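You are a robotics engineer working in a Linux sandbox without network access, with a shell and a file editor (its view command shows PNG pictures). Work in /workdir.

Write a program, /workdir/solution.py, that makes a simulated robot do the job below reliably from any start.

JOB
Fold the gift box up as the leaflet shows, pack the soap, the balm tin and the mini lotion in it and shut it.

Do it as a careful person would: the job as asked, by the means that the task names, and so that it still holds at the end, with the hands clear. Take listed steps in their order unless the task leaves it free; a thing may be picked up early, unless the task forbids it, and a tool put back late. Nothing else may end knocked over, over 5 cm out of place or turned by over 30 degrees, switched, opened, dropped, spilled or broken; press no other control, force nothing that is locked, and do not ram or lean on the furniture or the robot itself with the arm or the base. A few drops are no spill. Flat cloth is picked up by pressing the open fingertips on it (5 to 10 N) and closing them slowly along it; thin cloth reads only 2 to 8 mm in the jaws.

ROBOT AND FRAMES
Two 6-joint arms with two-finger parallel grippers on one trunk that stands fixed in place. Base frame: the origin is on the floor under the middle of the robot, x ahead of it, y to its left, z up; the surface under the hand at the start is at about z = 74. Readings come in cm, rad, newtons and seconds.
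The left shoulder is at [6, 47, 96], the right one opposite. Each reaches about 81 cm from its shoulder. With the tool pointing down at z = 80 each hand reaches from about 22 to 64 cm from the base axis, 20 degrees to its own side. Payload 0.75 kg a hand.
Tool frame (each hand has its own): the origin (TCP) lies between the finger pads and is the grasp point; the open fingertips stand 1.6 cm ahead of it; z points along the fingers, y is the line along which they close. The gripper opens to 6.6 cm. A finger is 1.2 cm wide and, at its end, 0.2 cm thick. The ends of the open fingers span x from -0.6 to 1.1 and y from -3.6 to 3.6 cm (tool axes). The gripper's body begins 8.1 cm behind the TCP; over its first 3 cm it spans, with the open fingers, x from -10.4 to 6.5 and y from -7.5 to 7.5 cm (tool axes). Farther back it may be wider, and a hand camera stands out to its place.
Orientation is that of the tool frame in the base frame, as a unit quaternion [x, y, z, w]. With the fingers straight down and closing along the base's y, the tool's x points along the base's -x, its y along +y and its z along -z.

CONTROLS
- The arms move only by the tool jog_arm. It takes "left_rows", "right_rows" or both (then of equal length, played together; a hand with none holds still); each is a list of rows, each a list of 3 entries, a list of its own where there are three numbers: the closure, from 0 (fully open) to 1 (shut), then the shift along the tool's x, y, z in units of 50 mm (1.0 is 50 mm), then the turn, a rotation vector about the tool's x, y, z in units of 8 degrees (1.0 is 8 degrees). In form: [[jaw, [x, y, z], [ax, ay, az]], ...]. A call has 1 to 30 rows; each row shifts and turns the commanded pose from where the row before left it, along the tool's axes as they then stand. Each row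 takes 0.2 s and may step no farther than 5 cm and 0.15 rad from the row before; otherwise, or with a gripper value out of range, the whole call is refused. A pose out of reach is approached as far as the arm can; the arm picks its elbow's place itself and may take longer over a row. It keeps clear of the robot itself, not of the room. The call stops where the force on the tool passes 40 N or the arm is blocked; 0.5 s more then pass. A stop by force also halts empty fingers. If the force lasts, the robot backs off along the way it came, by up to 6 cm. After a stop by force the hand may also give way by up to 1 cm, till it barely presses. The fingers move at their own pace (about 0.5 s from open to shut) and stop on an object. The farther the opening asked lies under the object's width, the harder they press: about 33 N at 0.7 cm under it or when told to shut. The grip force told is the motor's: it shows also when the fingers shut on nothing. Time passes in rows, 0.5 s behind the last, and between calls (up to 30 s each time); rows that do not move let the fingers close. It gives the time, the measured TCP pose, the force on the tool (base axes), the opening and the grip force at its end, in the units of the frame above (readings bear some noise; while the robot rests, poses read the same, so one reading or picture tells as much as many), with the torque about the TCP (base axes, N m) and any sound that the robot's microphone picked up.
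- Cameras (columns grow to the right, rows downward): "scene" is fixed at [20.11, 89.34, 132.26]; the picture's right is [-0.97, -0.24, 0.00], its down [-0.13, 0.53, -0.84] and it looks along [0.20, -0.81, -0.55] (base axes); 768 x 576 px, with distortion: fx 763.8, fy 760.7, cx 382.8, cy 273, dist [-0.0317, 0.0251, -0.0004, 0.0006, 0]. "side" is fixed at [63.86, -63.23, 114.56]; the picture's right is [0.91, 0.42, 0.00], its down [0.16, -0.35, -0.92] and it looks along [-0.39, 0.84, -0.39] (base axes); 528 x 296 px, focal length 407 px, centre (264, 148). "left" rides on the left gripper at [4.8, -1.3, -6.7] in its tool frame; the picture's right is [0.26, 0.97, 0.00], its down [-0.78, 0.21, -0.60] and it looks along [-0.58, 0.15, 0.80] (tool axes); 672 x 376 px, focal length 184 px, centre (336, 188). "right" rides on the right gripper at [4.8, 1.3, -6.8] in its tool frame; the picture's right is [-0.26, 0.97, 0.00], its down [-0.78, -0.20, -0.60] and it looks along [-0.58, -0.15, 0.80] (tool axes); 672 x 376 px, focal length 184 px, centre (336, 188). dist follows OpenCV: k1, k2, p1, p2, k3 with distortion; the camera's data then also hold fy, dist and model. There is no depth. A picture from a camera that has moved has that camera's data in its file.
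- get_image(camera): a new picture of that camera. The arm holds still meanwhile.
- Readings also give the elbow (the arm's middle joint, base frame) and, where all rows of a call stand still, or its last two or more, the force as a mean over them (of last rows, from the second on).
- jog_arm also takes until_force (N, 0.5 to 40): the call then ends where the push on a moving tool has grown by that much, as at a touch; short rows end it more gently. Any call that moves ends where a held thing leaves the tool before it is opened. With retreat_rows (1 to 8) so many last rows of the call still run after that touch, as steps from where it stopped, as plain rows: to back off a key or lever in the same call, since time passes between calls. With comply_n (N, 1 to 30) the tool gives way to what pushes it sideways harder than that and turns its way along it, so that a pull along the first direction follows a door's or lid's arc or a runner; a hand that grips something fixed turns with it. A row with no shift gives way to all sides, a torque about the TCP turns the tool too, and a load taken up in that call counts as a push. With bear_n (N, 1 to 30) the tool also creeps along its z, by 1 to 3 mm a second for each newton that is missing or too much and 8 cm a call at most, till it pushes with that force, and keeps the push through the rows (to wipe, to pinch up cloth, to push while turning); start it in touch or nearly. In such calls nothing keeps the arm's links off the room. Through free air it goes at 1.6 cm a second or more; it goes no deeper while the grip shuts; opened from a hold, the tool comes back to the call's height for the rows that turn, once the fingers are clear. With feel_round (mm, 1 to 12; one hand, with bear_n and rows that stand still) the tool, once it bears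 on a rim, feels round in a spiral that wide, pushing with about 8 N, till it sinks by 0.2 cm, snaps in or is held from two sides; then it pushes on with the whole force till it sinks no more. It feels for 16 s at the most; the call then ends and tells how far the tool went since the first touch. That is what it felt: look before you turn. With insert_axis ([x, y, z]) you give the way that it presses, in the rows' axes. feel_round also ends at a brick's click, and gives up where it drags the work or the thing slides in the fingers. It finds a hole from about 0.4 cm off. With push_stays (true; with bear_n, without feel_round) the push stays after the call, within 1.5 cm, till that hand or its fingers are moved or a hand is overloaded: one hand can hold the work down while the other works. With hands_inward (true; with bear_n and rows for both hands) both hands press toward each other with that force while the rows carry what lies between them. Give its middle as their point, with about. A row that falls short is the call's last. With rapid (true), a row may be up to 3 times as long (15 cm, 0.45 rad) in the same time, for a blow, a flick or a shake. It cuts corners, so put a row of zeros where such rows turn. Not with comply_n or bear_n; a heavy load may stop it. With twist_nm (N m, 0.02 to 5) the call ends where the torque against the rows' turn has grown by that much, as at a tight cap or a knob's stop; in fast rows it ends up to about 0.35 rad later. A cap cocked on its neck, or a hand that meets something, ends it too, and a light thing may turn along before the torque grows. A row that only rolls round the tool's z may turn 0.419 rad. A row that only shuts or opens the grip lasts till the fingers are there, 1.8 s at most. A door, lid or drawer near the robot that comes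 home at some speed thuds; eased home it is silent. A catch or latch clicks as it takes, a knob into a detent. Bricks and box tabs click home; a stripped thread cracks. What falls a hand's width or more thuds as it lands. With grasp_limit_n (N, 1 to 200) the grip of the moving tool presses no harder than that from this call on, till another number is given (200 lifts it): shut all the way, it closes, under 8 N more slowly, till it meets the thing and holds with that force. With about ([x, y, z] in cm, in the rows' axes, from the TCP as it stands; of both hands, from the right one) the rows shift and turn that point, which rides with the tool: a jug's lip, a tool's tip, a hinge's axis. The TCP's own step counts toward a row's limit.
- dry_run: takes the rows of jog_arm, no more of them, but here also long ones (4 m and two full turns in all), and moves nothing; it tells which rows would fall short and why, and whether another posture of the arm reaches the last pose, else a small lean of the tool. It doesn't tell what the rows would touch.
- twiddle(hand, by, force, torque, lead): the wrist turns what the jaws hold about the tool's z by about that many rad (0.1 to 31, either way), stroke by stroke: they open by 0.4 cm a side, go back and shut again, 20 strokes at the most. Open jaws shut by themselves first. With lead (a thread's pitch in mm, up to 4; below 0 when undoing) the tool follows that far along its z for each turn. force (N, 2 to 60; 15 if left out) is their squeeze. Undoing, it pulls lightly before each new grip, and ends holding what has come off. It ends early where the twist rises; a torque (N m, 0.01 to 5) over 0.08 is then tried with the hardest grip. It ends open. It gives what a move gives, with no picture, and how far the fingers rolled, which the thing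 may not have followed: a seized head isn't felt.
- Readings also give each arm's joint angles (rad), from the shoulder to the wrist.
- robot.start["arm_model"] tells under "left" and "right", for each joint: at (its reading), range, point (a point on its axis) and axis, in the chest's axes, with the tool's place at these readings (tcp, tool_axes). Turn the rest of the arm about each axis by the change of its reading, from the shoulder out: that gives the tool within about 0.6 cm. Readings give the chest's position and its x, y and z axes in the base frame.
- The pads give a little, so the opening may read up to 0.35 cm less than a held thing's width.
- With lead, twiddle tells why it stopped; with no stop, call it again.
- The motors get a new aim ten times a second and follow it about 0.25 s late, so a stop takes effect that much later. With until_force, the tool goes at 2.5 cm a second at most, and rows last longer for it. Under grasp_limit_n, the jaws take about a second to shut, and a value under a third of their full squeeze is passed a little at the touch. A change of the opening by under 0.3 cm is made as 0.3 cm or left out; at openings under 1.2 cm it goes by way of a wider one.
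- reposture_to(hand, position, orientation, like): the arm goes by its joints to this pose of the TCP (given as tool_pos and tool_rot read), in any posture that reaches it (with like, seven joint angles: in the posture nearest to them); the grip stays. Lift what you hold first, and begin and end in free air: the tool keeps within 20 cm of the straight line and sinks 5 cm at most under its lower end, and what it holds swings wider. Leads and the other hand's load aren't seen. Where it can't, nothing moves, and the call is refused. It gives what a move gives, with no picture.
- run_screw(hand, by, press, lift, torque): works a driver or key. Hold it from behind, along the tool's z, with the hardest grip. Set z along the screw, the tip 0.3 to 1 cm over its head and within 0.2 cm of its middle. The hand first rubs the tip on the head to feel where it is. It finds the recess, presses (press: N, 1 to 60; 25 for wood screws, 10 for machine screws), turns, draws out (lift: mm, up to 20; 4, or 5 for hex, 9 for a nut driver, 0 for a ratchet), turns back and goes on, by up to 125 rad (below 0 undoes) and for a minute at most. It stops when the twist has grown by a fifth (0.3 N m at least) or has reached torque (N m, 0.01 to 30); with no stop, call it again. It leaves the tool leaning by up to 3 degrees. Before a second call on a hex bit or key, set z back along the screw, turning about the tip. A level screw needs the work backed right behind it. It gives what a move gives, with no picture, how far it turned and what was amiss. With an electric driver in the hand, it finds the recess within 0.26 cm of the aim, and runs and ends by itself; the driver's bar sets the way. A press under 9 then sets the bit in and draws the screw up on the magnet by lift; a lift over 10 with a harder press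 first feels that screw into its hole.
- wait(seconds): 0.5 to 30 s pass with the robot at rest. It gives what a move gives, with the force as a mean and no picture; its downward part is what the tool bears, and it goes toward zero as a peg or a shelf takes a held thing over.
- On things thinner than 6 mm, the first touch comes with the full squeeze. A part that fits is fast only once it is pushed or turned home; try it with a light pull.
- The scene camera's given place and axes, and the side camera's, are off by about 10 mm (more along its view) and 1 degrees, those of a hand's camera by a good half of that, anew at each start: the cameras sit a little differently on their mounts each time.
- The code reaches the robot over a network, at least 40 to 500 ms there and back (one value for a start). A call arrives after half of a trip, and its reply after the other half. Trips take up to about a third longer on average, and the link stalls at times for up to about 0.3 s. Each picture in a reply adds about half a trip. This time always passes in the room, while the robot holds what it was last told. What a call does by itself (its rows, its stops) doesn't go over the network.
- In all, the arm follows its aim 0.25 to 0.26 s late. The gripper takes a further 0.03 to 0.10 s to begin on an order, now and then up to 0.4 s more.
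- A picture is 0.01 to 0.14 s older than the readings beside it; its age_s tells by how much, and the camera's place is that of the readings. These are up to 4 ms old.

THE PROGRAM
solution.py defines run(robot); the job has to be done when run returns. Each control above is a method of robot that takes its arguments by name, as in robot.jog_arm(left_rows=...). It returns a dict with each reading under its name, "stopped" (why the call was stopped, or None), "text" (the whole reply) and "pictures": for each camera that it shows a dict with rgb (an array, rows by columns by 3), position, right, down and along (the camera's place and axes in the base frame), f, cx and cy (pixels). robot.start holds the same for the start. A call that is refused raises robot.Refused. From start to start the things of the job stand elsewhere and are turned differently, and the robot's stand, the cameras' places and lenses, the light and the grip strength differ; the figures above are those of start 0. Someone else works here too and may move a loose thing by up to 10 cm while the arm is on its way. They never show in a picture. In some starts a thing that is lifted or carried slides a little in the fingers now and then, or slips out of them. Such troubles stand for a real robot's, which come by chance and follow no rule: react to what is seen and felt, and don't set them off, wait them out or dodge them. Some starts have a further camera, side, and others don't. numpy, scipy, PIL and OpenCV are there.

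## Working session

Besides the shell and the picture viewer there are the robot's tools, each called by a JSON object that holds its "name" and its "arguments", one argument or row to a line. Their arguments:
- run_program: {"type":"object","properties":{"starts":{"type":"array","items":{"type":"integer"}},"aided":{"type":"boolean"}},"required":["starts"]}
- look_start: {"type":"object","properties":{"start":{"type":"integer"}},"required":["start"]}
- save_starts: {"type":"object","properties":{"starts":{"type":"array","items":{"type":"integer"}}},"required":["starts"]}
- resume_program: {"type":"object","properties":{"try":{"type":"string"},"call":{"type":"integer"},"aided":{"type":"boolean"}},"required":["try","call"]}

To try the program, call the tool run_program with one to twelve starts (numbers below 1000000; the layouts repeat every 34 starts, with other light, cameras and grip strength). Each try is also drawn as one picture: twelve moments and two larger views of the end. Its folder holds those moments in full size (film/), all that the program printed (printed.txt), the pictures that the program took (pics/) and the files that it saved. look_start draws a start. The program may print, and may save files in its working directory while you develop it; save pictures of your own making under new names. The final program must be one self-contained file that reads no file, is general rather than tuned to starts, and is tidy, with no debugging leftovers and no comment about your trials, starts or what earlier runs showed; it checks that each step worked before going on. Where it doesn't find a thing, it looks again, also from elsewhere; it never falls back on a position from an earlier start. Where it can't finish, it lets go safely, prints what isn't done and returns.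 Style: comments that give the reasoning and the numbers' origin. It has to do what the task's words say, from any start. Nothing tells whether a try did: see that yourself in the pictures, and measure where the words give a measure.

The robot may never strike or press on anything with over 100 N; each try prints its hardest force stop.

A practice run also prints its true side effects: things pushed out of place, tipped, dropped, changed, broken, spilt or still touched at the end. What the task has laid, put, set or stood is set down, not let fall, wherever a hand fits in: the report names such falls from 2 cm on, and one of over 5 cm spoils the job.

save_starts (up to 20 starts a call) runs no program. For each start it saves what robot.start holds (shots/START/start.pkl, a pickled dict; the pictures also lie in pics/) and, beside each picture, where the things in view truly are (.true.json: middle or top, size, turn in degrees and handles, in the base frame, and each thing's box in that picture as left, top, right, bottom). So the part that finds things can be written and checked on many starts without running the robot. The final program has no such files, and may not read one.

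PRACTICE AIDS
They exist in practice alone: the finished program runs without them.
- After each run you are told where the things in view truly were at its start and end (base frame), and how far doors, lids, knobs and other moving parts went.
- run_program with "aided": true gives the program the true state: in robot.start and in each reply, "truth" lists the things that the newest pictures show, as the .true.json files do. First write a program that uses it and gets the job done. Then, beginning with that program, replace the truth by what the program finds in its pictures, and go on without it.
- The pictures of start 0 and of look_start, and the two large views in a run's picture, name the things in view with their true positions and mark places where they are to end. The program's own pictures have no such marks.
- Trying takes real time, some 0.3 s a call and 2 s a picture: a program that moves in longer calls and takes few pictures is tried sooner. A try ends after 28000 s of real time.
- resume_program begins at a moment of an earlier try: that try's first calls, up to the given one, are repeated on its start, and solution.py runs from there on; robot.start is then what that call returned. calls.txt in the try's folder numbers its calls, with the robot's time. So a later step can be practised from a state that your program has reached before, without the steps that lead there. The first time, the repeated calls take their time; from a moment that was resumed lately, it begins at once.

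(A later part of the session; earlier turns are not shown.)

```bash
cd /workdir; cat src/1_base.py src/3_moving.py
```

```text
"""Fold the gift box as its leaflet shows, pack the soap, the tin and the lotion, and shut the lid.

Units are cm, N and degrees; joint angles are in rad. Most moves are given in the box frame: origin on the table
under the middle of the box's floor, X along the front wall away from the robot, Y toward the lid, Z up.

Three facts shape the work:
- The hands are read some degrees off, so both arms are first calibrated against the blank's known outline.
- A crease gives elastically for about 12 degrees and then keeps only 0.55 to 0.6 of the angle it was held at,
  so whatever is to stand square is bent to about 145 degrees and held there for a while.
- The card is light and slides, so one hand holds it while the other folds.
"""
import itertools
import math

import cv2
import numpy as np
from scipy.spatial.transform import Rotation

TABLE = 74.0            # height of the table, from the task
BOARD = TABLE + 0.8     # top of the board that the goods lie on
EX, EY, EZ = np.eye(3)


class Stuck(Exception):
    """A step can't be done."""


class Bumped(Exception):
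    """A move was cut short: by force, by a slip, or at the end of an arm's reach."""


# ---------------------------------------------------------------------------------------------- geometry

def V(*numbers):
    return np.array(numbers, float)


def norm(v):
    return float(np.linalg.norm(v))


def unit(v):
    return np.asarray(v, float) / norm(v)


def cosd(angle):
    return math.cos(math.radians(angle))


def sind(angle):
    return math.sin(math.radians(angle))


def turn(rotvec):
    return cv2.Rodrigues(np.asarray(rotvec, float))[0]


def rot(axis, angle):
    return turn(unit(axis) * math.radians(angle))


def rz(angle):
    return rot(EZ, angle)


def frame(z, x):
    """The tool orientation whose fingers point along z and whose x lies nearest to the given one."""
    z = unit(z)
    x = unit(x - z * (x @ z))
    return np.column_stack([x, np.cross(z, x), z])


def lean(toward_x, toward_y, x=-EY):
    """Fingers down, the wrist leaning by these angles. By default the jaws close along X."""
    return frame(-V(math.tan(math.radians(toward_x)), math.tan(math.radians(toward_y)), 1), x)


DOWN = frame(-EZ, -EX)      # fingers straight down, jaws along Y
TIP = V(0.25, 0, 1.6)       # middle of the fingertips' edge in the tool frame, from the task
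OPEN = 6.6                  # the widest opening


def lowest_tip(R, side=None, opening=0.0):
    """The lower corner of a leaning fingertip, which is 1.2 wide: of the finger on the given side, if open."""
    y = 0 if side is None else np.sign(R[:, 1] @ side) * opening / 2
    return V(TIP[0] + 0.6 * np.clip(-5 * R[2, 0], -1, 1), y, TIP[2])


# -------------------------------------------------------------------------------------------- kinematics
# Lengths and axes are those of robot.start["arm_model"]; of the seven joints that are read, the third is fixed.

SHOULDER = {'left': V(6, 47, 96), 'right': V(6, -47, 96)}
JOINT_SIGNS = {'left': V(-1, 1, 1, -1, 1, -1), 'right': np.ones(6)}
UPPER_ARM, ELBOW_SKEW = math.hypot(30, 6), math.atan2(6, 30)
FOREARM, HAND = 30.0, 19.98
FLANGE = V([0, 0, 1], [0, 1, 0], [-1, 0, 0])


def joints(hand, reply):
    return V(*reply[hand + '_joint angles'])[[0, 1, 3, 4, 5, 6]] * JOINT_SIGNS[hand]


def forward(hand, q):
    """The TCP's place and orientation, and its Jacobian (shift over turn)."""
    shoulder = turn(EZ * q[0])
    elbow = SHOULDER[hand] + shoulder @ V(math.sin(q[1] + ELBOW_SKEW), 0, math.cos(q[1] + ELBOW_SKEW)) * UPPER_ARM
    fore = shoulder @ turn(EY * (q[1] + q[2] - math.pi / 2))
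    wrist = elbow + FOREARM * fore[:, 0]
    rolled = fore @ turn(EX * q[3])
    bent = rolled @ turn(EY * q[4])
    R = bent @ turn(EX * q[5]) @ FLANGE
    p = wrist + HAND * R[:, 2]
    axes = V(EZ, shoulder[:, 1], shoulder[:, 1], fore[:, 0], rolled[:, 1], bent[:, 0])
    points = V(SHOULDER[hand], SHOULDER[hand], elbow, wrist, wrist, wrist)
    return p, R, np.c_[np.cross(axes, p - points), axes].T


def inverse(hand, p, R):
    """The joints for a TCP pose, elbow up and wrist bent down; None if it is out of reach."""
    wrist = p - HAND * R[:, 2] - SHOULDER[hand]
    d = norm(wrist)
    if d > UPPER_ARM + FOREARM - 1e-3:
        return None
    q0 = math.atan2(wrist[1], wrist[0])
    q1 = math.acos(wrist[2] / d) - math.acos((UPPER_ARM**2 + d * d - FOREARM**2) / (2 * UPPER_ARM * d)) - ELBOW_SKEW
    q2 = math.pi - math.acos((UPPER_ARM**2 + FOREARM**2 - d * d) / (2 * UPPER_ARM * FOREARM)) + ELBOW_SKEW
    M = (turn(EZ * q0) @ turn(EY * (q1 + q2 - math.pi / 2))).T @ R @ FLANGE.T
    return V(q0, q1, q2, math.atan2(M[1, 0], -M[2, 0]), math.acos(np.clip(M[0, 0], -1, 1)),
             math.atan2(M[0, 1], M[0, 2]))


# ---------------------------------------------------------------------------------------------- the card
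# Measured on the flat blank, in the box frame. The ears hang on the side walls, the wings and the flap on the lid.

CARD = 0.27                         # thickness
HALF_X, HALF_Y = 8.65, 6.9          # the floor's creases
SIDE, EAR_Y = 4.76, 6.57            # height of a side wall; where its ears hinge
FRONT, TOP = 4.82, 0.68             # height of the front wall; width of its top
BACK, LID, WING_X = 4.81, 12.79, 8.17   # height of the back wall; depth and half width of the lid
SIDES = {'far': 1, 'near': -1}      # the sign of X


def cut_blank():
    """Per panel: its parent, a point of its crease, the axis that it folds up about, and its outline."""
    def both(points):
        return points + [(-x, y) for x, y in points[::-1]]

    panels = {
        'floor': (None, None, None, both([(HALF_X, -HALF_Y), (HALF_X, HALF_Y)])),
        'front_wall': ('floor', -EY * HALF_Y, -EX, both([(8.6, -6.9), (8.6, -11.72)])),
        'wall_top': ('front_wall', -EY * 11.72, -EX, both([(8.4, -11.72), (8.4, -12.4)])),
        'inner_wall': ('wall_top', -EY * 12.4, -EX, both([(8.35, -12.4), (8.05, -16.9)])),
        'back_wall': ('floor', EY * HALF_Y, EX, both([(8.5, 6.9), (8.5, 11.71)])),
        'lid': ('back_wall', EY * 11.71, EX, both([(WING_X, 11.71), (WING_X, 24.5)])),
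        'flap': ('lid', EY * 24.5, EX, both([(7.66, 24.5), (6.46, 28.34)]))}
    for end, s in SIDES.items():
        for name, parent, point, axis, outline in (
                ('side', 'floor', EX * s * HALF_X, -EY * s,
                 [(8.65, -6.57), (13.41, -6.57), (13.41, 6.57), (8.65, 6.57)]),
                ('front_ear', end + '_side', -EY * EAR_Y, -EX,
                 [(8.88, -6.57), (13.2, -6.57), (13.2, -10.7), (12.25, -12.45), (8.88, -12.45)]),
                ('back_ear', end + '_side', EY * EAR_Y, EX,
                 [(8.88, 6.57), (13.2, 6.57), (13.2, 10.2), (12.2, 12.05), (8.88, 12.05)]),
                ('wing', 'lid', EX * s * WING_X, -EY * s,
                 [(8.17, 12.36), (9.3, 12.7), (10.2, 13.55), (11.17, 14.88), (12.1, 16.7), (12.1, 22.27),
                  (8.17, 23.65)])):
            panels[f'{end}_{name}'] = (parent, point, axis, [(s * x, y) for x, y in outline])
    return {name: (*hinge, np.c_[outline, np.zeros(len(outline))]) for name, (*hinge, outline) in panels.items()}


PANELS = cut_blank()
CREASES = list(PANELS)[1:]


def hangs_on(panel, crease):
    return panel is not None and (panel == crease or hangs_on(PANELS[panel][0], crease))


def edges_of(outline):
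    """Start, end and outward normal of each edge of a convex outline."""
    for a, b in zip(outline, np.roll(outline, -1, 0)):
        out = np.cross(unit(b - a), EZ)
        yield a, b, out * np.sign(out @ (a - outline.mean(0)))


FENCES = [V(*[(*out, out @ a) for a, _, out in edges_of(outline)]) for *_, outline in PANELS.values()]


def within(k, points):
    """Which of these points of the flat blank lie on panel k."""
    return (points @ FENCES[k][:, :3].T < FENCES[k][:, 3]).all(1)


def sample_rims():
    """A point every 0.45 cm round each panel: its panel, its place, the edge's direction and outward normal."""
    rows = [(k, *(a + (b - a) * u), *unit(b - a), *out)
            for k, (*_, outline) in enumerate(PANELS.values()) for a, b, out in edges_of(outline)
            for n in [int(norm(b - a) / 0.45)] for u in (np.arange(n) + 0.5) / n]
    rows = V(*rows)
    return rows[:, 0].astype(int), rows[:, 1:4], rows[:, 4:7], rows[:, 7:]


OWNER, RIM, ALONG, OUTWARD = sample_rims()
IS_CUT = ~np.any([within(k, RIM + 0.03 * OUTWARD) for k in range(len(PANELS))], 0)     # else it is a crease
MOVES_WITH = np.array([[hangs_on(panel, crease) for crease in CREASES] for panel in PANELS])[OWNER]


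def fold_up(origin, B, angles):
    """Per panel the rotation and shift that take the flat blank's middle plane into the base frame."""
    poses = {'floor': (B, origin + B[:, 2] * CARD / 2)}
    for name, angle in zip(CREASES, angles):
        parent, point, axis, _ = PANELS[name]
        R, t = poses[parent]
        Q = rot(axis, angle)
        poses[name] = (R @ Q, t + R @ (point - Q @ point))
    return poses


def slabs(poses):
    """The corners of both faces of each panel."""
    return [np.r_[PANELS[name][3] - EZ * CARD / 2, PANELS[name][3] + EZ * CARD / 2] @ R.T + t
            for name, (R, t) in poses.items()]


# ------------------------------------------------------------------------------------------------ moving

class Arm:
    """Turns true poses and wished-for forces into rows for jog_arm.

    The joints are springs with friction. Each is commanded beyond its goal: by its sag, by its friction in the
    direction it last moved, by what it missed at its last rest in free air, and by the twist that makes the force.
    """
    FRICTION = V(0.0028, 0.013, 0.007, 0.0045, 0.003, 0.0055)       # rad, from the lag of the joint readings
    STIFFNESS = V(88, 250, 220, 50, 80, 15)                         # N m per rad, from their lag under load
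    SHOULDER_END = 1.21                                             # rad, just short of the second joint's range

    def __init__(self, hand, reply, world):
        self.hand, self.world = hand, world
        self.tip, self.missed = TIP, np.zeros(6)
        self.read(reply)
        self.opening = min(self.width, OPEN)
        self.restart(self.q + self.sag(self.q))

    def read(self, reply):
        self.q, self.width = joints(self.hand, reply), reply[self.hand + '_gripper_width']

    def restart(self, command):
        """Drop what is queued and go on from where the arm is, with this as the robot's present command."""
        self.rows, self.play, self.force = [], np.zeros(6), np.zeros(3)
        self.meant, self.command, self.sent = self.q, command, command

    def sag(self, q):
        """Gravity's share of the lag; at the shoulder it grows as the upper arm leans out."""
        return self.missed + V(0, -0.0062 - 0.028 * math.sin(q[1] + ELBOW_SKEW), -0.0065, 0, -0.003, 0)

    def errors(self):
        i = World.AT[self.hand]
        return self.world.x[i:i + 6], self.world.x[i + 6:i + 9]

    def pose(self, q):
        """The TCP's true place and orientation at these joint readings."""
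        offsets, shift = self.errors()
        p, R, _ = forward(self.hand, q + offsets)
        return p + shift, R

    def solve(self, point, R, tip=TIP):
        offsets, shift = self.errors()
        q = inverse(self.hand, point - R @ tip - shift, R)
        if q is None:
            raise Bumped(f'the {self.hand} hand falls short')
        return q - offsets

    def reaches(self, point, R):
        """With room to spare: the elbow not straight, the wrist neither straight nor near its limits."""
        q = inverse(self.hand, point - R @ TIP, R)
        return q is not None and q[1] < 1.15 and q[2] < 2.85 and 0.3 < q[4] < 2.05 and abs(q[[3, 5]]).max() < 2.8

    def aim(self, q):
        """Queue the rows to the joints q, each with the command that it leaves."""
        self.play = np.clip(self.play + (q - self.meant) / 0.002, -1, 1)
        _, R, J = forward(self.hand, q)
        free = q + self.sag(q) + self.FRICTION * self.play
        twist = J.T @ np.r_[self.force, np.cross(R @ self.tip, self.force)] / 100 / self.STIFFNESS
        if twist[1] > 0:        # far out, the arm presses only as hard as the shoulder's range allows
            twist *= np.clip((self.SHOULDER_END - free[1]) / twist[1], 0, 1)
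        for n in itertools.count(1):
            commands = np.linspace(self.command, free + twist, n + 1)
            poses = [forward(self.hand, command) for command in commands]
            steps = V(*[((p1 - p0) @ R0, Rotation.from_matrix(R0.T @ R1).as_rotvec())
                        for (p0, R0, _), (p1, R1, _) in zip(poses, poses[1:])])
            if (np.linalg.norm(steps, axis=2) < (4.9, 0.148)).all():        # a row's limits are 5 cm and 0.15 rad
                break
        self.meant, self.command = q, commands[-1]
        self.rows += [([self.closure(), (shift / 5).tolist(), (np.degrees(w) / 8).tolist()], command)
                      for (shift, w), command in zip(steps, commands[1:])]

    def closure(self):
        return float(np.clip(1 - self.opening / OPEN, 0, 1))

    def take(self, n):
        """The next n rows off the queue, filled up with rows that stand still."""
        rows = []
        for row, self.sent in self.rows[:n]:
            rows.append(row)
        del self.rows[:n]
        return rows + (n - len(rows)) * [[self.closure(), [0, 0, 0], [0, 0, 0]]]

    def line(self, point, R, tip, force, opening=None, n=None, step=2.5):
        """Straight to the point, with the orientation, the force and the opening blended along the way."""
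        p, R0 = self.pose(self.meant)
        start, force0, opening0, self.tip = p + R0 @ tip, self.force, self.opening, tip
        w = Rotation.from_matrix(R0.T @ R).as_rotvec()
        n = n or max(1, math.ceil(max(norm(point - start) / step, norm(w) / 0.13, norm(force - force0) / 5)))
        for u in np.arange(1, n + 1) / n:
            self.force = force0 + (force - force0) * u
            self.opening = opening0 if opening is None else opening0 + (opening - opening0) * u
            self.aim(self.solve(start + (point - start) * u, R0 @ turn(w * u), tip))

    def travel(self, point, R, tip=TIP, opening=None):
        """By the joints, so that the wrist never winds up, but not sinking under the straight line."""
        q0, q1 = self.meant, self.solve(point, R, tip)
        p, R0 = self.pose(q0)
        start, self.tip, self.force = p + R0 @ tip, tip, np.zeros(3)
        self.opening = self.opening if opening is None else opening
        n = int(max(norm(point - start) / 4, abs(q1 - q0).max() / 0.14)) + 1
        for u in np.arange(1, n + 1) / n:
            q = q0 + (q1 - q0) * u
            p, R = self.pose(q)
            sunk = (start + (point - start) * u - p - R @ tip)[2]
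            q[1] -= max(sunk, 0) / norm((p - SHOULDER[self.hand])[:2])
            self.aim(q)

    def settle(self):
        """At rest in free air, what is left of the error is taken off all later commands."""
        if norm(self.pose(self.q)[0] - self.pose(self.meant)[0]) > 2.2:     # more than sag and friction explain
            raise Bumped(f'the {self.hand} hand is held up')
        self.missed += (self.meant - self.q) * np.where(abs(self.play) > 0.9, 1, 0.5)


class Hands:
    """Both arms and the cameras. Points, orientations and forces are in the box frame (origin, axes B)."""

    def __init__(self, robot):
        self.robot, self.world = robot, World(robot.start)
        self.left, self.right = self.arms = [Arm(hand, robot.start, self.world) for hand in SHOULDER]
        self.origin, self.B = self.world.box()
        self.pinching = None        # the arm that has the box by a wall
        self.doubts = {}            # the creases being worked, each with the range that it may stand in
        self.clicks = 0             # of tabs going home, as heard so far

    def base(self, point):
        return self.origin + self.B @ point

    def local(self, point):
        return (point - self.origin) @ self.B

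    def at(self, arm, tip=None, measured=False):
        """Where a point of the tool is meant to be once the queued rows have run, or where it is now."""
        p, R = arm.pose(arm.q if measured else arm.meant)
        return self.local(p + R @ (arm.tip if tip is None else tip))

    def attitude(self, arm):
        return self.B.T @ arm.pose(arm.meant)[1]

    def to(self, arm, point=None, R=None, tip=None, force=(0, 0, 0), **how):
        """Queue a straight move; what is left out stays as it is, but for the force."""
        tip = arm.tip if tip is None else tip
        arm.line(self.base(self.at(arm, tip) if point is None else point),
                 self.B @ (self.attitude(arm) if R is None else R), tip, self.B @ force, **how)

    def go(self, settle=False, **options):
        """Play the queued rows of both arms together."""
        moving = [arm for arm in self.arms if arm.rows]
        while any(arm.rows for arm in moving):
            n = min(30, max(len(arm.rows) for arm in moving))
            reply = self.robot.jog_arm(**{arm.hand + '_rows': arm.take(n) for arm in moving}, **options)
            self.clicks += reply['text'].count('click')
            for arm in self.arms:
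                arm.read(reply)
                if reply['stopped']:        # the robot then takes the measured poses of both arms as its commands
                    arm.restart(arm.q)
            if reply['stopped'] or 'out of reach' in reply['text']:
                raise Bumped(reply['stopped'] or 'out of reach')
        for arm in moving * settle:
            arm.settle()

    def up(self, arm, z=9):
        """Queue a lift to the height z, drawing in if need be. A push is eased off first, or it drags the card."""
        if arm.force.any():
            self.to(arm, tip=TIP)
            self.to(arm, self.at(arm) + EZ * 0.4, n=2)
        point, R = self.at(arm, TIP), self.B @ self.attitude(arm)
        if point[2] < z:
            point[2] = z
            wrist = self.base(point) - R @ (TIP + HAND * EZ) - SHOULDER[arm.hand]
            spare = math.sqrt(59**2 - wrist[2]**2) - norm(wrist[:2])        # the arm is 60.6 long up to the wrist
            self.to(arm, point + min(spare, 0) * unit(wrist * (1, 1, 0)) @ self.B, tip=TIP)

    def over(self, arm, point, R, tip=TIP, opening=None, z=9):
        """Go to a point from above, by way of the height z; the last 1.5 cm with the error just measured."""
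        self.up(arm, z)
        x, y, _ = self.at(arm, TIP)
        if arm is self.left and x * point[0] < -9 and min(y, point[1]) < 4:
            arm.travel(self.base((0, 6, z)), self.B @ R, tip, opening)      # round the right hand
        arm.travel(self.base((*point[:2], max(z, point[2] + 1.5))), self.B @ R, tip, opening)
        for above in (1.5, 0):
            self.to(arm, point + EZ * above)
            self.go(settle=True)

    def hold(self, arm, x, y, R, force):
        """Press the card on the table with the shut fingers, unless they do so already."""
        if not arm.force.any() or norm(self.at(arm)[:2] - (x, y)) > 1.5:
            self.over(arm, (x, y, 1.1), R, lowest_tip(R), 0)
            self.to(arm, (x, y, CARD), force=-EZ * force)
            self.go()

    def release(self, arm, opening=2.6, z=9, back=5):
        """Queue: open the fingers a little and draw them out along their own length."""
        self.to(arm, opening=max(opening, arm.opening), n=3)
        self.to(arm, self.at(arm) - back * self.attitude(arm)[:, 2])
        self.up(arm, z)
        if arm is self.pinching:
            self.pinching = None
            self.world.moved(1, 3)
            self.origin, self.B = self.world.box()

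    def park(self, arm, z=12):
        """Up and aside, out of the other hand's way and the scene camera's view of the box."""
        self.up(arm, z)
        arm.travel(V(32, 40 if arm is self.left else -22, 98), DOWN)
        self.go(settle=True)

    def let_go(self):
        """After a mishap: the hands open and leave, the left one, which works on top, first."""
        for arm in self.arms:
            arm.restart(arm.sent)
        for arm, z in zip(self.arms, (20, 12)):
            for _ in range(3):
                try:
                    self.to(arm, opening=min(arm.width + 1.5, OPEN), n=3)
                    self.go(grasp_limit_n=200)
                    self.release(arm, z=z, back=5 * (self.at(arm)[2] < z))
                    self.go()
                    arm.missed = np.zeros(6)
                    arm.restart(arm.q + arm.sag(arm.q))     # in free air, the readings tell the command
                    break
                except Bumped:
                    arm.restart(arm.sent)

    # ---------------------------------------------------------------------------------------------- looking

    def picture(self, name):
        return self.world.view(name, self.robot.get_image(camera=name))

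    def overlook(self, x=0):
        """The left hand high over the box, from where it sees all of it."""
        self.up(self.left, 22)
        self.left.travel(self.origin + rz(self.world.yaw) @ V(x, 12, 25), rz(self.world.yaw) @ lean(0, 22), TIP, OPEN)
        self.go(settle=True)

    def look(self, cm=0.5, degrees=2):
        """Fit the model to new pictures, given how far the box may have moved.

        If nothing fits, the box may have been moved by someone: the hands clear the view and it is searched for.
        """
        world = self.world
        for aside in (None, 0, -8, 6):
            if aside is not None:
                self.let_go()
                self.park(self.right)
                self.overlook(aside)
            cams = [self.picture('scene'), self.picture('left')]
            world.moved(cm, degrees, held=self.pinching is not None)
            wide = aside is not None and any(world.find_box(cam, 15, 45) for cam in cams) or cm > 1
            if world.explain(cams, self.doubts, wide):
                self.origin, self.B = world.box()
                return
        raise Stuck('the box is not to be seen')

    # Fingertip places, leans and headings that spread over the postures used later, clear of all that is on the table.
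    SURVEY = {
        'left': [(40, 20, 90, 0, 0, 180), (44, 16, 82, 10, 25, 270), (32, 14, 84, -7, 36, 270),
                 (34, 20, 81, 0, 30, 180), (38, 30, 84, 0, 20, 90), (48, 18, 84, -15, -10, 20),
                 (42, 32, 82, 15, -10, 90), (48, 24, 82, -20, 0, 180)],
        'right': [(36, 0, 90, 0, -15, 180), (40, 8, 82, -25, -30, 200), (38, 10, 82, -15, -42, 270),
                  (42, 6, 86, -5, -40, 270), (30, 4, 81, 12, -25, 270), (36, 6, 84, -15, -25, 100),
                  (40, 4, 84, -30, -10, 180), (32, 8, 82, 0, -35, 180)]}

    def calibrate(self, arm):
        """Look at the flat blank from each survey pose, and tell whether most of the pictures fitted."""
        good = 0
        for x, y, z, lean_x, lean_y, heading in self.SURVEY[arm.hand]:
            arm.travel(V(x, y, z), lean(lean_x, lean_y, rz(heading) @ EX), TIP, OPEN)
            self.go(settle=True)
            good += self.world.fit(self.picture(arm.hand), World.WIDE[0 if good < 3 else 3:])
        self.park(arm)
        return good >= 6

    def survey(self):
        """Find the blank and learn the errors of arms and cameras; anew if it hasn't lain still meanwhile."""
        world = self.world
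        self.park(self.right)
        self.park(self.left)
        for first in ('scene', 'scene', 'left', 'scene'):
            world.forget()
            cam = self.picture(first)
            if not (world.find_box(cam, 35, 180) and world.fit(cam, World.WIDE[1:])):
                continue
            self.origin, self.B = world.box()
            if all(self.calibrate(arm) for arm in self.arms) and world.fit(self.picture('scene')):
                world.calibrating = False
                self.origin, self.B = world.box()
                return
        raise Stuck('the blank is not to be seen')
```

```bash
cd /workdir; cat src/2_vision.py
```

```text
# -------------------------------------------------------------------------------------------- seeing the card

def camera(picture):
    """A picture with its camera's place p, its axes R, and the colour measures that tell card from the rest."""
    u, _, v = np.linalg.svd(np.column_stack([picture['right'], picture['down'], picture['along']]))
    r, g, b = np.moveaxis(picture['rgb'].astype(np.float32), -1, 0)
    # The card's redness is 0.3 or more in any light; table, board and cut edges stay under 0.15.
    return dict(picture, p=V(*picture['position']), R=u @ v, tone=np.dstack([r - g, (r - g) / (r + g + b + 12), g]))


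def project(cam, points):
    d = (points - cam['p']) @ cam['R']
    z = np.maximum(d[..., 2], 0.3)
    x, y = d[..., 0] / z, d[..., 1] / z
    if 'dist' in cam:
        k1, k2, p1, p2, k3 = cam['dist']
        r = np.minimum(x * x + y * y, 1)
        g = 1 + k1 * r + k2 * r**2 + k3 * r**3
        x, y = x * g + 2 * p1 * x * y + p2 * (r + 2 * x * x), y * g + p1 * (r + 2 * y * y) + 2 * p2 * x * y
    return np.stack([cam['cx'] + cam['f'] * x, cam['cy'] + cam.get('fy', cam['f']) * y], -1)


def top_view(cam, image, centre, span, step):
    """The image as seen from straight above on the level plane through centre, and each cell's place."""
    ticks = np.arange(-int(span / step), int(span / step) + 1) * step
    x, y = np.meshgrid(ticks, ticks)
    cells = centre + np.dstack([x, y, 0 * x])
    return cv2.remap(image, project(cam, cells).astype(np.float32), None, cv2.INTER_LINEAR), cells


def is_red(tone):
    return tone[..., 1] > 0.2


def is_backdrop(tone):
    """Neither card nor the robot, which is dark and may hide card."""
    return (tone[..., 1] < 0.12) & (tone[..., 2] > 45)


def is_table(tone):
    return (tone[..., 1] < -0.015) & (tone[..., 2] > 45)


def fill(mask, corners):
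    cv2.fillConvexPoly(mask, cv2.convexHull((corners.clip(-8e3, 8e3) * 4).astype(np.int32)), 1, shift=2)


def silhouette(cam, poses):
    mask = np.zeros(cam['rgb'].shape[:2], np.uint8)
    for corners in slabs(poses):
        if ((corners - cam['p']) @ cam['R'][:, 2]).min() < 1:       # keep what lies before the lens
            corners = np.linspace(corners, np.roll(corners, -1, 0), 12).reshape(-1, 3)
            corners = corners[(corners - cam['p']) @ cam['R'][:, 2] > 1]
        if len(corners) > 2:
            fill(mask, project(cam, corners))
    return mask


def unhidden(cam, poses, points):
    """Which points have no card before them; the last 0.4 cm are their own panel."""
    clear = np.ones(len(points), bool)
    for k, (R, t) in enumerate(poses.values()):
        eye = (cam['p'] - t) @ R
        rays = (points - cam['p']) @ R
        share = -eye[2] / (rays[:, 2] + 1e-9)
        before = (share > 0) & ((1 - share) * np.linalg.norm(rays, axis=1) > 0.4)
        clear &= ~(before & within(k, eye + rays * share[:, None]))
    return clear


def expected_edges(cam, poses, clearance):
    """The rim points that should show: as the border of the red, or as a brown cut edge with red on both sides.

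    Gives their indices, places, pixels, the outward normals in the picture, and which are of the second kind.
    """
    Rs, shifts = (V(*part)[OWNER] for part in zip(*poses.values()))
    rim, along, outward = (np.einsum('nij,nj->ni', Rs, v) for v in (RIM, ALONG, OUTWARD))
    points = rim + shifts
    uv = project(cam, points)
    normal = (project(cam, points + 0.05 * along) - uv)[:, ::-1] * (1, -1)
    normal /= np.linalg.norm(normal, axis=1, keepdims=True) + 1e-9

    def across(shift):
        return ((project(cam, points + shift) - uv) * normal).sum(1)

    normal *= np.sign(across(0.05 * outward))[:, None]
    face, to_eye = Rs[:, :, 2] * CARD / 2, cam['p'] - points
    half_width = across(face)
    mask = silhouette(cam, poses)
    size = np.array(mask.shape[::-1])

    def covered(pixels):
        at = np.rint(uv + normal * (np.abs(half_width) + abs(pixels))[:, None] * np.sign(pixels)).astype(int)
        return mask[tuple(at.clip(0, size - 1).T[::-1])] > 0

    in_view = (-to_eye @ cam['R'][:, 2] > 3) & (uv > 5).all(1) & (uv < size - 6).all(1)
    border = in_view & ~(covered(2.2) | covered(4) | covered(max(4, clearance)))
    line = (in_view & IS_CUT & ((outward * to_eye).sum(1) > 0) & (np.abs(half_width) > 0.45)
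            & covered(3) & covered(-3) & unhidden(cam, poses, points))
    # At a cut edge the red ends with the face that is in sight, at a crease with the outer one.
    side = np.where(IS_CUT, np.sign((face * to_eye).sum(1)), np.sign(half_width)) * border
    i = np.flatnonzero(border | line)
    points = (points + face * side[:, None])[i]
    return i, points, project(cam, points), normal[i], line[i]


def across_edges(cam, uv, normal, steps):
    """The picture's tone at these steps along each normal."""
    at = (uv[:, None] + steps[None, :, None] * normal[:, None]).astype(np.float32)
    return cv2.remap(cam['tone'], at, None, cv2.INTER_LINEAR, borderMode=cv2.BORDER_REPLICATE)


def find_edges(cam, uv, normal, line, reach):
    """Search the picture along each normal: how many pixels off the edge truly lies, and whether it was found."""
    steps = np.arange(-reach - 3, reach + 4.0)
    tone = across_edges(cam, uv, normal, steps)
    excess, red = tone[..., 0], tone[..., 1]
    step = (excess[:, 2:-4] - excess[:, 4:-2]) / 6 * (
        is_red(tone[:, :-6]) & is_backdrop(tone[:, 6:]) & (red[:, 5:-1] < 0.14))
    dip = (np.minimum(red[:, :-6], red[:, 6:]) - red[:, 3:-3]) / 0.07 * (is_red(tone[:, :-6]) & is_red(tone[:, 6:]))
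    strength = np.where(line[:, None], dip, step) * np.exp(-0.5 * (steps[3:-3] / reach) ** 2)
    best, row = strength.argmax(1), np.arange(len(uv))[:, None]
    window = best[:, None] + np.arange(7)
    excess, red = excess[row, window], red[row, window]
    fall = np.maximum(excess[:, :-1] - excess[:, 1:], 0)
    depth = np.maximum(red[:, [0, 6]].min(1, keepdims=True) - red, 0)
    fine = np.where(line, depth @ np.arange(-3, 4) / (depth.sum(1) + 1e-6),
                    fall @ np.arange(-2.5, 3) / (fall.sum(1) + 1e-6))
    return steps[best + 3] + fine, strength.max(1) > 1


def evidence(cam, poses):
    """How many of the expected edge points the picture bears out, and how many it belies with even red or table."""
    _, _, uv, normal, line = expected_edges(cam, poses, 3)
    if not len(uv):
        return 0, 0
    found, tone = find_edges(cam, uv, normal, line, 3)[1], across_edges(cam, uv, normal, np.arange(-3, 4.0))
    return found.sum(), (~found & (is_red(tone).all(1) | is_table(tone).all(1))).sum()


class World:
    """A Kalman estimate of all that the pictures tell, as one vector x with covariance P.

    Per arm: 6 joint offsets, a shift, and 6 errors of the camera's mount. Then the scene camera's 6 errors, the
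    box (place, tilt, heading), the angles of the 14 creases, and 6 errors of the present picture alone.
    """
    AT = {'left': 0, 'right': 15, 'scene': 30}
    BOX, FOLD, OWN = 36, 42, 56
    NEAR, WIDE = (14, 9, 6, 4, 3, 2), (50, 36, 24, 16, 10, 6, 4, 3, 2)      # pixels searched, round by round

    def __init__(self, start):
        self.mount = {}
        for hand in SHOULDER:
            cam = camera(start['pictures'][hand])
            p, R, _ = forward(hand, joints(hand, start))
            self.mount[hand] = (cam['p'] - p) @ R, R.T @ cam['R']
        self.forget()

    def forget(self):
        # Spreads as the task gives them: a hand is 2 to 6 degrees off, the scene camera 1 cm and 1 degree, a
        # hand's camera half of that.
        arm = np.r_[np.radians([1.5, 1.2, 1.5, 3.5, 2, 2.5]), 0.25, 0.25, 0.4, [0.45] * 3, [0.009] * 3]
        spread = np.r_[arm, arm, [1.2] * 3, [0.015] * 3, 3, 3, 0.02, 0.001, 0.001, 0.1, [0.1] * 14, [1] * 6]
        self.x, self.P = np.zeros(len(spread)), np.diag(spread**2)
        self.put((42, 10, TABLE), 0)        # the middle of the reach, where the search begins
        self.calibrating = True

    def box(self, x=None):
        """The box frame's origin and axes."""
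        b = (self.x if x is None else x)[self.BOX:self.FOLD]
        return b[:3].copy(), turn((b[3], b[4], 0)) @ turn(EZ * b[5])

    @property
    def yaw(self):
        return math.degrees(self.x[self.BOX + 5])

    def poses(self, x):
        return fold_up(*self.box(x), x[self.FOLD:self.OWN])

    def angle(self, crease):
        return self.x[self.FOLD + CREASES.index(crease)]

    def doubt(self, first, spreads):
        for i, spread in enumerate(spreads, first):
            self.P[i, :] = self.P[:, i] = 0
            self.P[i, i] = spread**2

    def folded(self, crease, angle, spread):
        self.x[self.FOLD + CREASES.index(crease)] = angle
        self.doubt(self.FOLD + CREASES.index(crease), [spread])

    def put(self, origin, yaw, tilt=0):
        self.x[self.BOX:self.FOLD] = *origin, *np.radians([tilt * cosd(yaw), tilt * sind(yaw), yaw])

    def moved(self, cm, degrees, held=False):
        """A box in a pinch may stand 3 mm and 2 degrees off what is meant; a free one lies flat."""
        if not held:
            self.put((*self.box()[0][:2], TABLE), self.yaw)
        self.doubt(self.BOX, (cm, cm, *((0.25, 0.03, 0.03) if held else (0.02, 0.001, 0.001)), math.radians(degrees)))

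    def corrected(self, cam, x):
        """The camera where x puts it, and how its place and turn depend on x."""
        name = cam['name']
        i = self.AT[name]
        A = np.zeros((6, len(x)))
        A[:, self.OWN:] = np.eye(6)
        if name == 'scene':
            p, R = cam['told'][0] + x[i:i + 3], turn(x[i + 3:i + 6]) @ cam['told'][1]
            A[:, i:i + 6] = np.eye(6)
        else:
            tcp, tool, J = forward(name, cam['told'] + x[i:i + 6])
            offset, axes = self.mount[name]
            lever = tool @ (offset + x[i + 9:i + 12])
            p, R = tcp + x[i + 6:i + 9] + lever, tool @ turn(x[i + 12:i + 15]) @ axes
            J[:3] += np.cross(J[3:].T, lever).T
            A[:, i:i + 6], A[:3, i + 6:i + 9], A[:3, i + 9:i + 12], A[3:, i + 12:i + 15] = J, np.eye(3), tool, tool
        return dict(cam, p=p + x[self.OWN:self.OWN + 3], R=turn(x[self.OWN + 3:]) @ R), A

    def view(self, name, reply):
        cam = camera(reply['pictures'][name])
        told = cam['p'], cam['R']
        if name != 'scene':         # a hand camera's place stands for the joint readings of that moment
            offset, axes = self.mount[name]
            tool = cam['R'] @ axes.T
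            told = inverse(name, cam['p'] - tool @ offset, tool)
        self.x[self.OWN:] = 0
        return self.corrected(dict(cam, name=name, told=told), self.x)[0]

    def fit(self, cam, reaches=NEAR, rough=False):
        """Pull the model's edges onto the picture's. Nothing is changed unless they then agree."""
        self.x[self.OWN:] = 0
        self.doubt(self.OWN, np.repeat([0.07, 0.002], 3) * (0.3 if cam['name'] == 'scene' else 1))
        free = np.arange(0 if self.calibrating else self.BOX, len(self.x))
        prior, x = np.linalg.inv(self.P[np.ix_(free, free)]), self.x.copy()
        for reach in reaches:
            cam, A = self.corrected(cam, x)
            poses = self.poses(x)
            i, points, uv, normal, line = expected_edges(cam, poses, 0.6 * reach)
            if len(i) < 20:
                return False
            off, found = find_edges(cam, uv, normal, line, reach)
            found &= ~line | (reach < 10)       # thin lines are too alike for a wide search
            if found.sum() < 20:
                return False
            i, points, uv, normal, off = (a[found] for a in (i, points, uv, normal, off))
            slope = np.stack([((project(cam, points + 0.01 * e) - uv) * normal).sum(1) / 0.01 for e in np.eye(3)], 1)
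            J = -np.c_[slope, np.cross(points - cam['p'], slope)] @ A
            J[:, self.BOX:self.FOLD] = np.c_[slope, np.cross(points - self.box(x)[0], slope)]
            for k, crease in enumerate(CREASES):
                (R, t), (_, point, axis, _) = poses[crease], PANELS[crease]
                J[:, self.FOLD + k] = MOVES_WITH[i, k] * np.radians(np.cross(points - t - R @ point, slope) @ R @ axis)
            J, step, noise = J[:, free], np.zeros(len(free)), max(0.5, reach / 4)
            for _ in range(5):                  # least squares, with outliers weighted down
                weight = 1 / (1 + ((off - J @ step) / (1.5 * noise)) ** 2) / (2 * noise) ** 2
                H = J.T @ (J * weight[:, None]) + prior
                step = np.linalg.solve(H, J.T @ (weight * off) - prior @ (x - self.x)[free])
            x[free] += step
        agree = np.abs(off - J @ step) < 1
        borne_out, belied = evidence(self.corrected(cam, x)[0], self.poses(x))
        least_share, most_belied = (0.45, 0.7) if rough else (0.6, 0.35)
        if agree.sum() < 40 or agree.mean() < least_share or belied > most_belied * borne_out:
            return False
        self.x = x
        self.P[np.ix_(free, free)] = np.linalg.inv(H)
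        return True

    def misfit(self, cam, x):
        """A point for each edge point that is belied, and for each 0.5 square cm of red or table out of place.

        Those borne out count for less, since one edge of the picture may bear out several of the model.
        """
        poses, tone = self.poses(x), cam['tone']
        wrong = np.where(silhouette(cam, poses), is_table(tone), is_red(tone) & (tone[..., 0] > 12)).sum()
        borne_out, belied = evidence(cam, poses)
        return belied - 0.3 * borne_out + wrong * (norm(self.box()[0] - cam['p']) / cam['f']) ** 2 / 0.5

    def sweep(self, cams, crease, angles):
        """Set a crease whose angle is unknown to the one that explains the pictures best."""
        k, x = self.FOLD + CREASES.index(crease), self.x.copy()
        costs = [sum(self.misfit(cam, x) for cam in cams) + 0.05 * abs(x[k] - self.x[k]) for x[k] in angles]
        self.folded(crease, angles[int(np.argmin(costs))], 4)

    def explain(self, cams, doubts, wide):
        """Fit the model to all pictures, with the doubtful creases looked for over their spans.

        Rough rounds come first: a crease is judged well only once the box itself is in place.
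        """
        x, P = self.x.copy(), self.P.copy()
        for rough, sought in ((True, {}), (True, doubts), (False, doubts)):
            self.P, fitted = P.copy(), False
            for crease, (low, high) in sought.items():
                self.sweep(cams, crease, np.arange(low, high + 1, 4.0))
            for cam in cams:
                fitted |= self.fit(cam, self.WIDE[1:] if wide and not fitted else self.NEAR, rough)
            wide &= not fitted
        if not fitted:
            self.x, self.P = x, P
        return fitted

    def find_box(self, cam, span, swing):
        """Slide and turn the card's outline over the red on the table, this far from where it is thought to be."""
        step, middle = 0.5, V(*self.box()[0][:2], TABLE + CARD)
        tone, cells = top_view(cam, cam['tone'], middle, span + 30, step)
        votes = is_red(tone).astype(np.float32) - is_backdrop(tone)
        x, best = self.x.copy(), (0.4, None, None)      # 0.4: the least share of the outline that has to show
        for yaw in self.yaw + np.arange(-swing, swing, 3):
            x[self.BOX + 5] = math.radians(yaw)
            shape = np.zeros((161, 161), np.uint8)
            for corners in slabs(self.poses(x)):
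                rays = corners - cam['p']
                shadow = cam['p'] + rays * (middle[2] - cam['p'][2]) / rays[:, 2:]
                fill(shape, (shadow - middle)[:, :2] / step + 80)
            kernel = (2.0 * shape - cv2.dilate(shape, np.ones((7, 7)))) / shape.sum()
            score = cv2.filter2D(votes, -1, kernel, borderType=cv2.BORDER_CONSTANT)
            score[np.abs(cells - middle).max(-1) > span] = 0
            if score.max() > best[0]:
                best = score.max(), cells.reshape(-1, 3)[score.argmax()], yaw
        if best[1] is not None:
            self.put(*best[1:])
            self.moved(3, 6)
        return best[1] is not None


# ------------------------------------------------------------------------------------------- seeing the goods
# Per thing: length, width and height, and a drawing of its top as layers (from, to, width, colour) along its
# length. A layer without width is a disc.

GOODS = {
    'soap': ((7.5, 4.8, 2.2), [(-3.65, 3.65, 4.6, (178, 142, 150)), (-2.75, 2.75, 3.35, (207, 199, 175))]),
    'tin': ((4.9, 4.9, 2.0), [(0, 2.35, 0, (150, 152, 135)), (0, 1.87, 0, (58, 86, 65))]),
    'lotion': ((10.1, 3.8, 2.2), [(-4.95, 3, 3.6, (195, 120, 62)), (3, 5, 3.4, (214, 202, 177)),
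                                  (-3.85, 2.3, 2.7, (216, 206, 182)), (-0.8, 0, 1.4, (217, 168, 120))])}
SYMMETRY = {'lotion': 360, 'tin': 1, 'soap': 180}       # degrees after which the top looks the same


def tints(rgb):
    """Brightness and two hues as logarithms, so that light and colour cast only add a constant."""
    r, g, b = np.moveaxis(np.log(rgb.astype(np.float32) + 12), -1, 0)
    return np.dstack([(r + g + b) / 3, 2 * (r - g), 2 * (b - g)])


def drawing(name, yaw, step):
    """The top's tints, slightly blurred as a camera shows them, and weights that cover the top alone."""
    size, layers = GOODS[name]
    n = int(0.56 * size[0] / step)
    x, y = np.meshgrid(*[np.arange(-3 * n - 1, 3 * n + 2) * step / 3] * 2)
    u, v = x * cosd(yaw) + y * sind(yaw), y * cosd(yaw) - x * sind(yaw)
    rgba = np.zeros((*x.shape, 4), np.float32)
    for a, b, width, colour in layers:
        rgba[(u > a) & (u < b) & (abs(v) < width / 2) if width else np.hypot(u, v) < b] = (*colour, 1)
    rgba = cv2.resize(rgba, (2 * n + 1, 2 * n + 1), interpolation=cv2.INTER_AREA)
    soft, top = cv2.GaussianBlur(rgba, (0, 0), 0.14 / step), (rgba[..., 3] > 0.6).astype(np.float32)
    return tints(soft[..., :3] / np.maximum(soft[..., 3:], 0.01)), top / top.sum()


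def match(cam, name, centre, span, step, yaws):
    """The best correlation of the drawing with the picture, less tolls for the wrong hue and for what is hidden.

    Gives the score, the place and the yaw. What is nearly black is a finger, or lies outside the picture.
    """
    blur = 0.08 * cam['f'] / norm(centre - cam['p'])        # the drawings leave out print finer than 2 mm
    rgb, cells = top_view(cam, cv2.GaussianBlur(cam['rgb'], (0, 0), blur), centre, span + 6, step)
    shown = cv2.erode((rgb.max(2) > 42).astype(np.float32), np.ones((2 * int(0.3 / step) + 1,) * 2))
    seen, best = np.moveaxis(tints(rgb), -1, 0) * shown, (-9, centre, 0)
    for yaw in yaws:
        drawn, weights = drawing(name, yaw, step)
        drawn = np.moveaxis(drawn, -1, 0)
        share = np.maximum(cv2.filter2D(shown, -1, weights), 0.01)

        def mean(image, pattern=1):
            return cv2.filter2D(image, -1, weights * pattern) / share

        level, due = V(*map(mean, seen)), V(*(mean(shown, tint) for tint in drawn))
        contrast = np.maximum(mean((seen**2).sum(0)) - (level**2).sum(0), 0)
        own = np.maximum(mean(shown, (drawn**2).sum(0)) - (due**2).sum(0), 1e-3)
        shared = sum(map(mean, seen, drawn)) - (level * due).sum(0)
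        score = shared / np.sqrt(own * (contrast + 0.05 * own)) - 0.4 * ((level - due)[1:] ** 2).sum(0)
        score -= 0.5 * (1 - share)
        score[(np.abs(cells - centre).max(-1) > span) | (share < 0.6)] = -9
        if score.max() > best[0]:
            best = score.max(), cells.reshape(-1, 3)[score.argmax()], yaw
    return best


def find_good(cam, name, around, span, least=0.55):
    """The point under a thing's middle and its heading, if it lies within span of a point at that height; else None.

    A top in full view scores about 0.8, one in the hand's shadow 0.5 or more, anything else under 0.5.
    """
    height = EZ * GOODS[name][0][2]
    _, top, yaw = match(cam, name, around + height, span, 0.3, range(0, SYMMETRY[name], 10))
    score, top, yaw = match(cam, name, top, 0.6, 0.1, yaw + np.arange(-7.5, 8, 1.5))
    return (top - height, yaw) if score > least else None


def find_lying(cam, name, around, span):
    """The same for a thing that may lie on the board, the table or the box's floor: the colour round it tells."""
    found = (find_good(cam, name, V(*around[:2], BOARD), span) or find_good(cam, name, V(*around[:2], TABLE), span))
    if found:
        (length, width, _), (under, yaw) = GOODS[name][0], found
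        tone, cells = top_view(cam, cam['tone'], V(*under[:2], TABLE), 8, 0.25)
        gap = (np.abs((cells - under) @ rz(yaw))[..., :2] - (length / 2, width / 2)).max(-1)
        tone = tone[(gap > 0.5) & (gap < 2)]
        red, table, other = is_red(tone).sum(), is_table(tone).sum(), is_backdrop(tone).sum()
        z = TABLE + CARD if red > other else TABLE if table > 0.55 * other else BOARD
        found = find_good(cam, name, V(*under[:2], z), 2) or found
    return found
```

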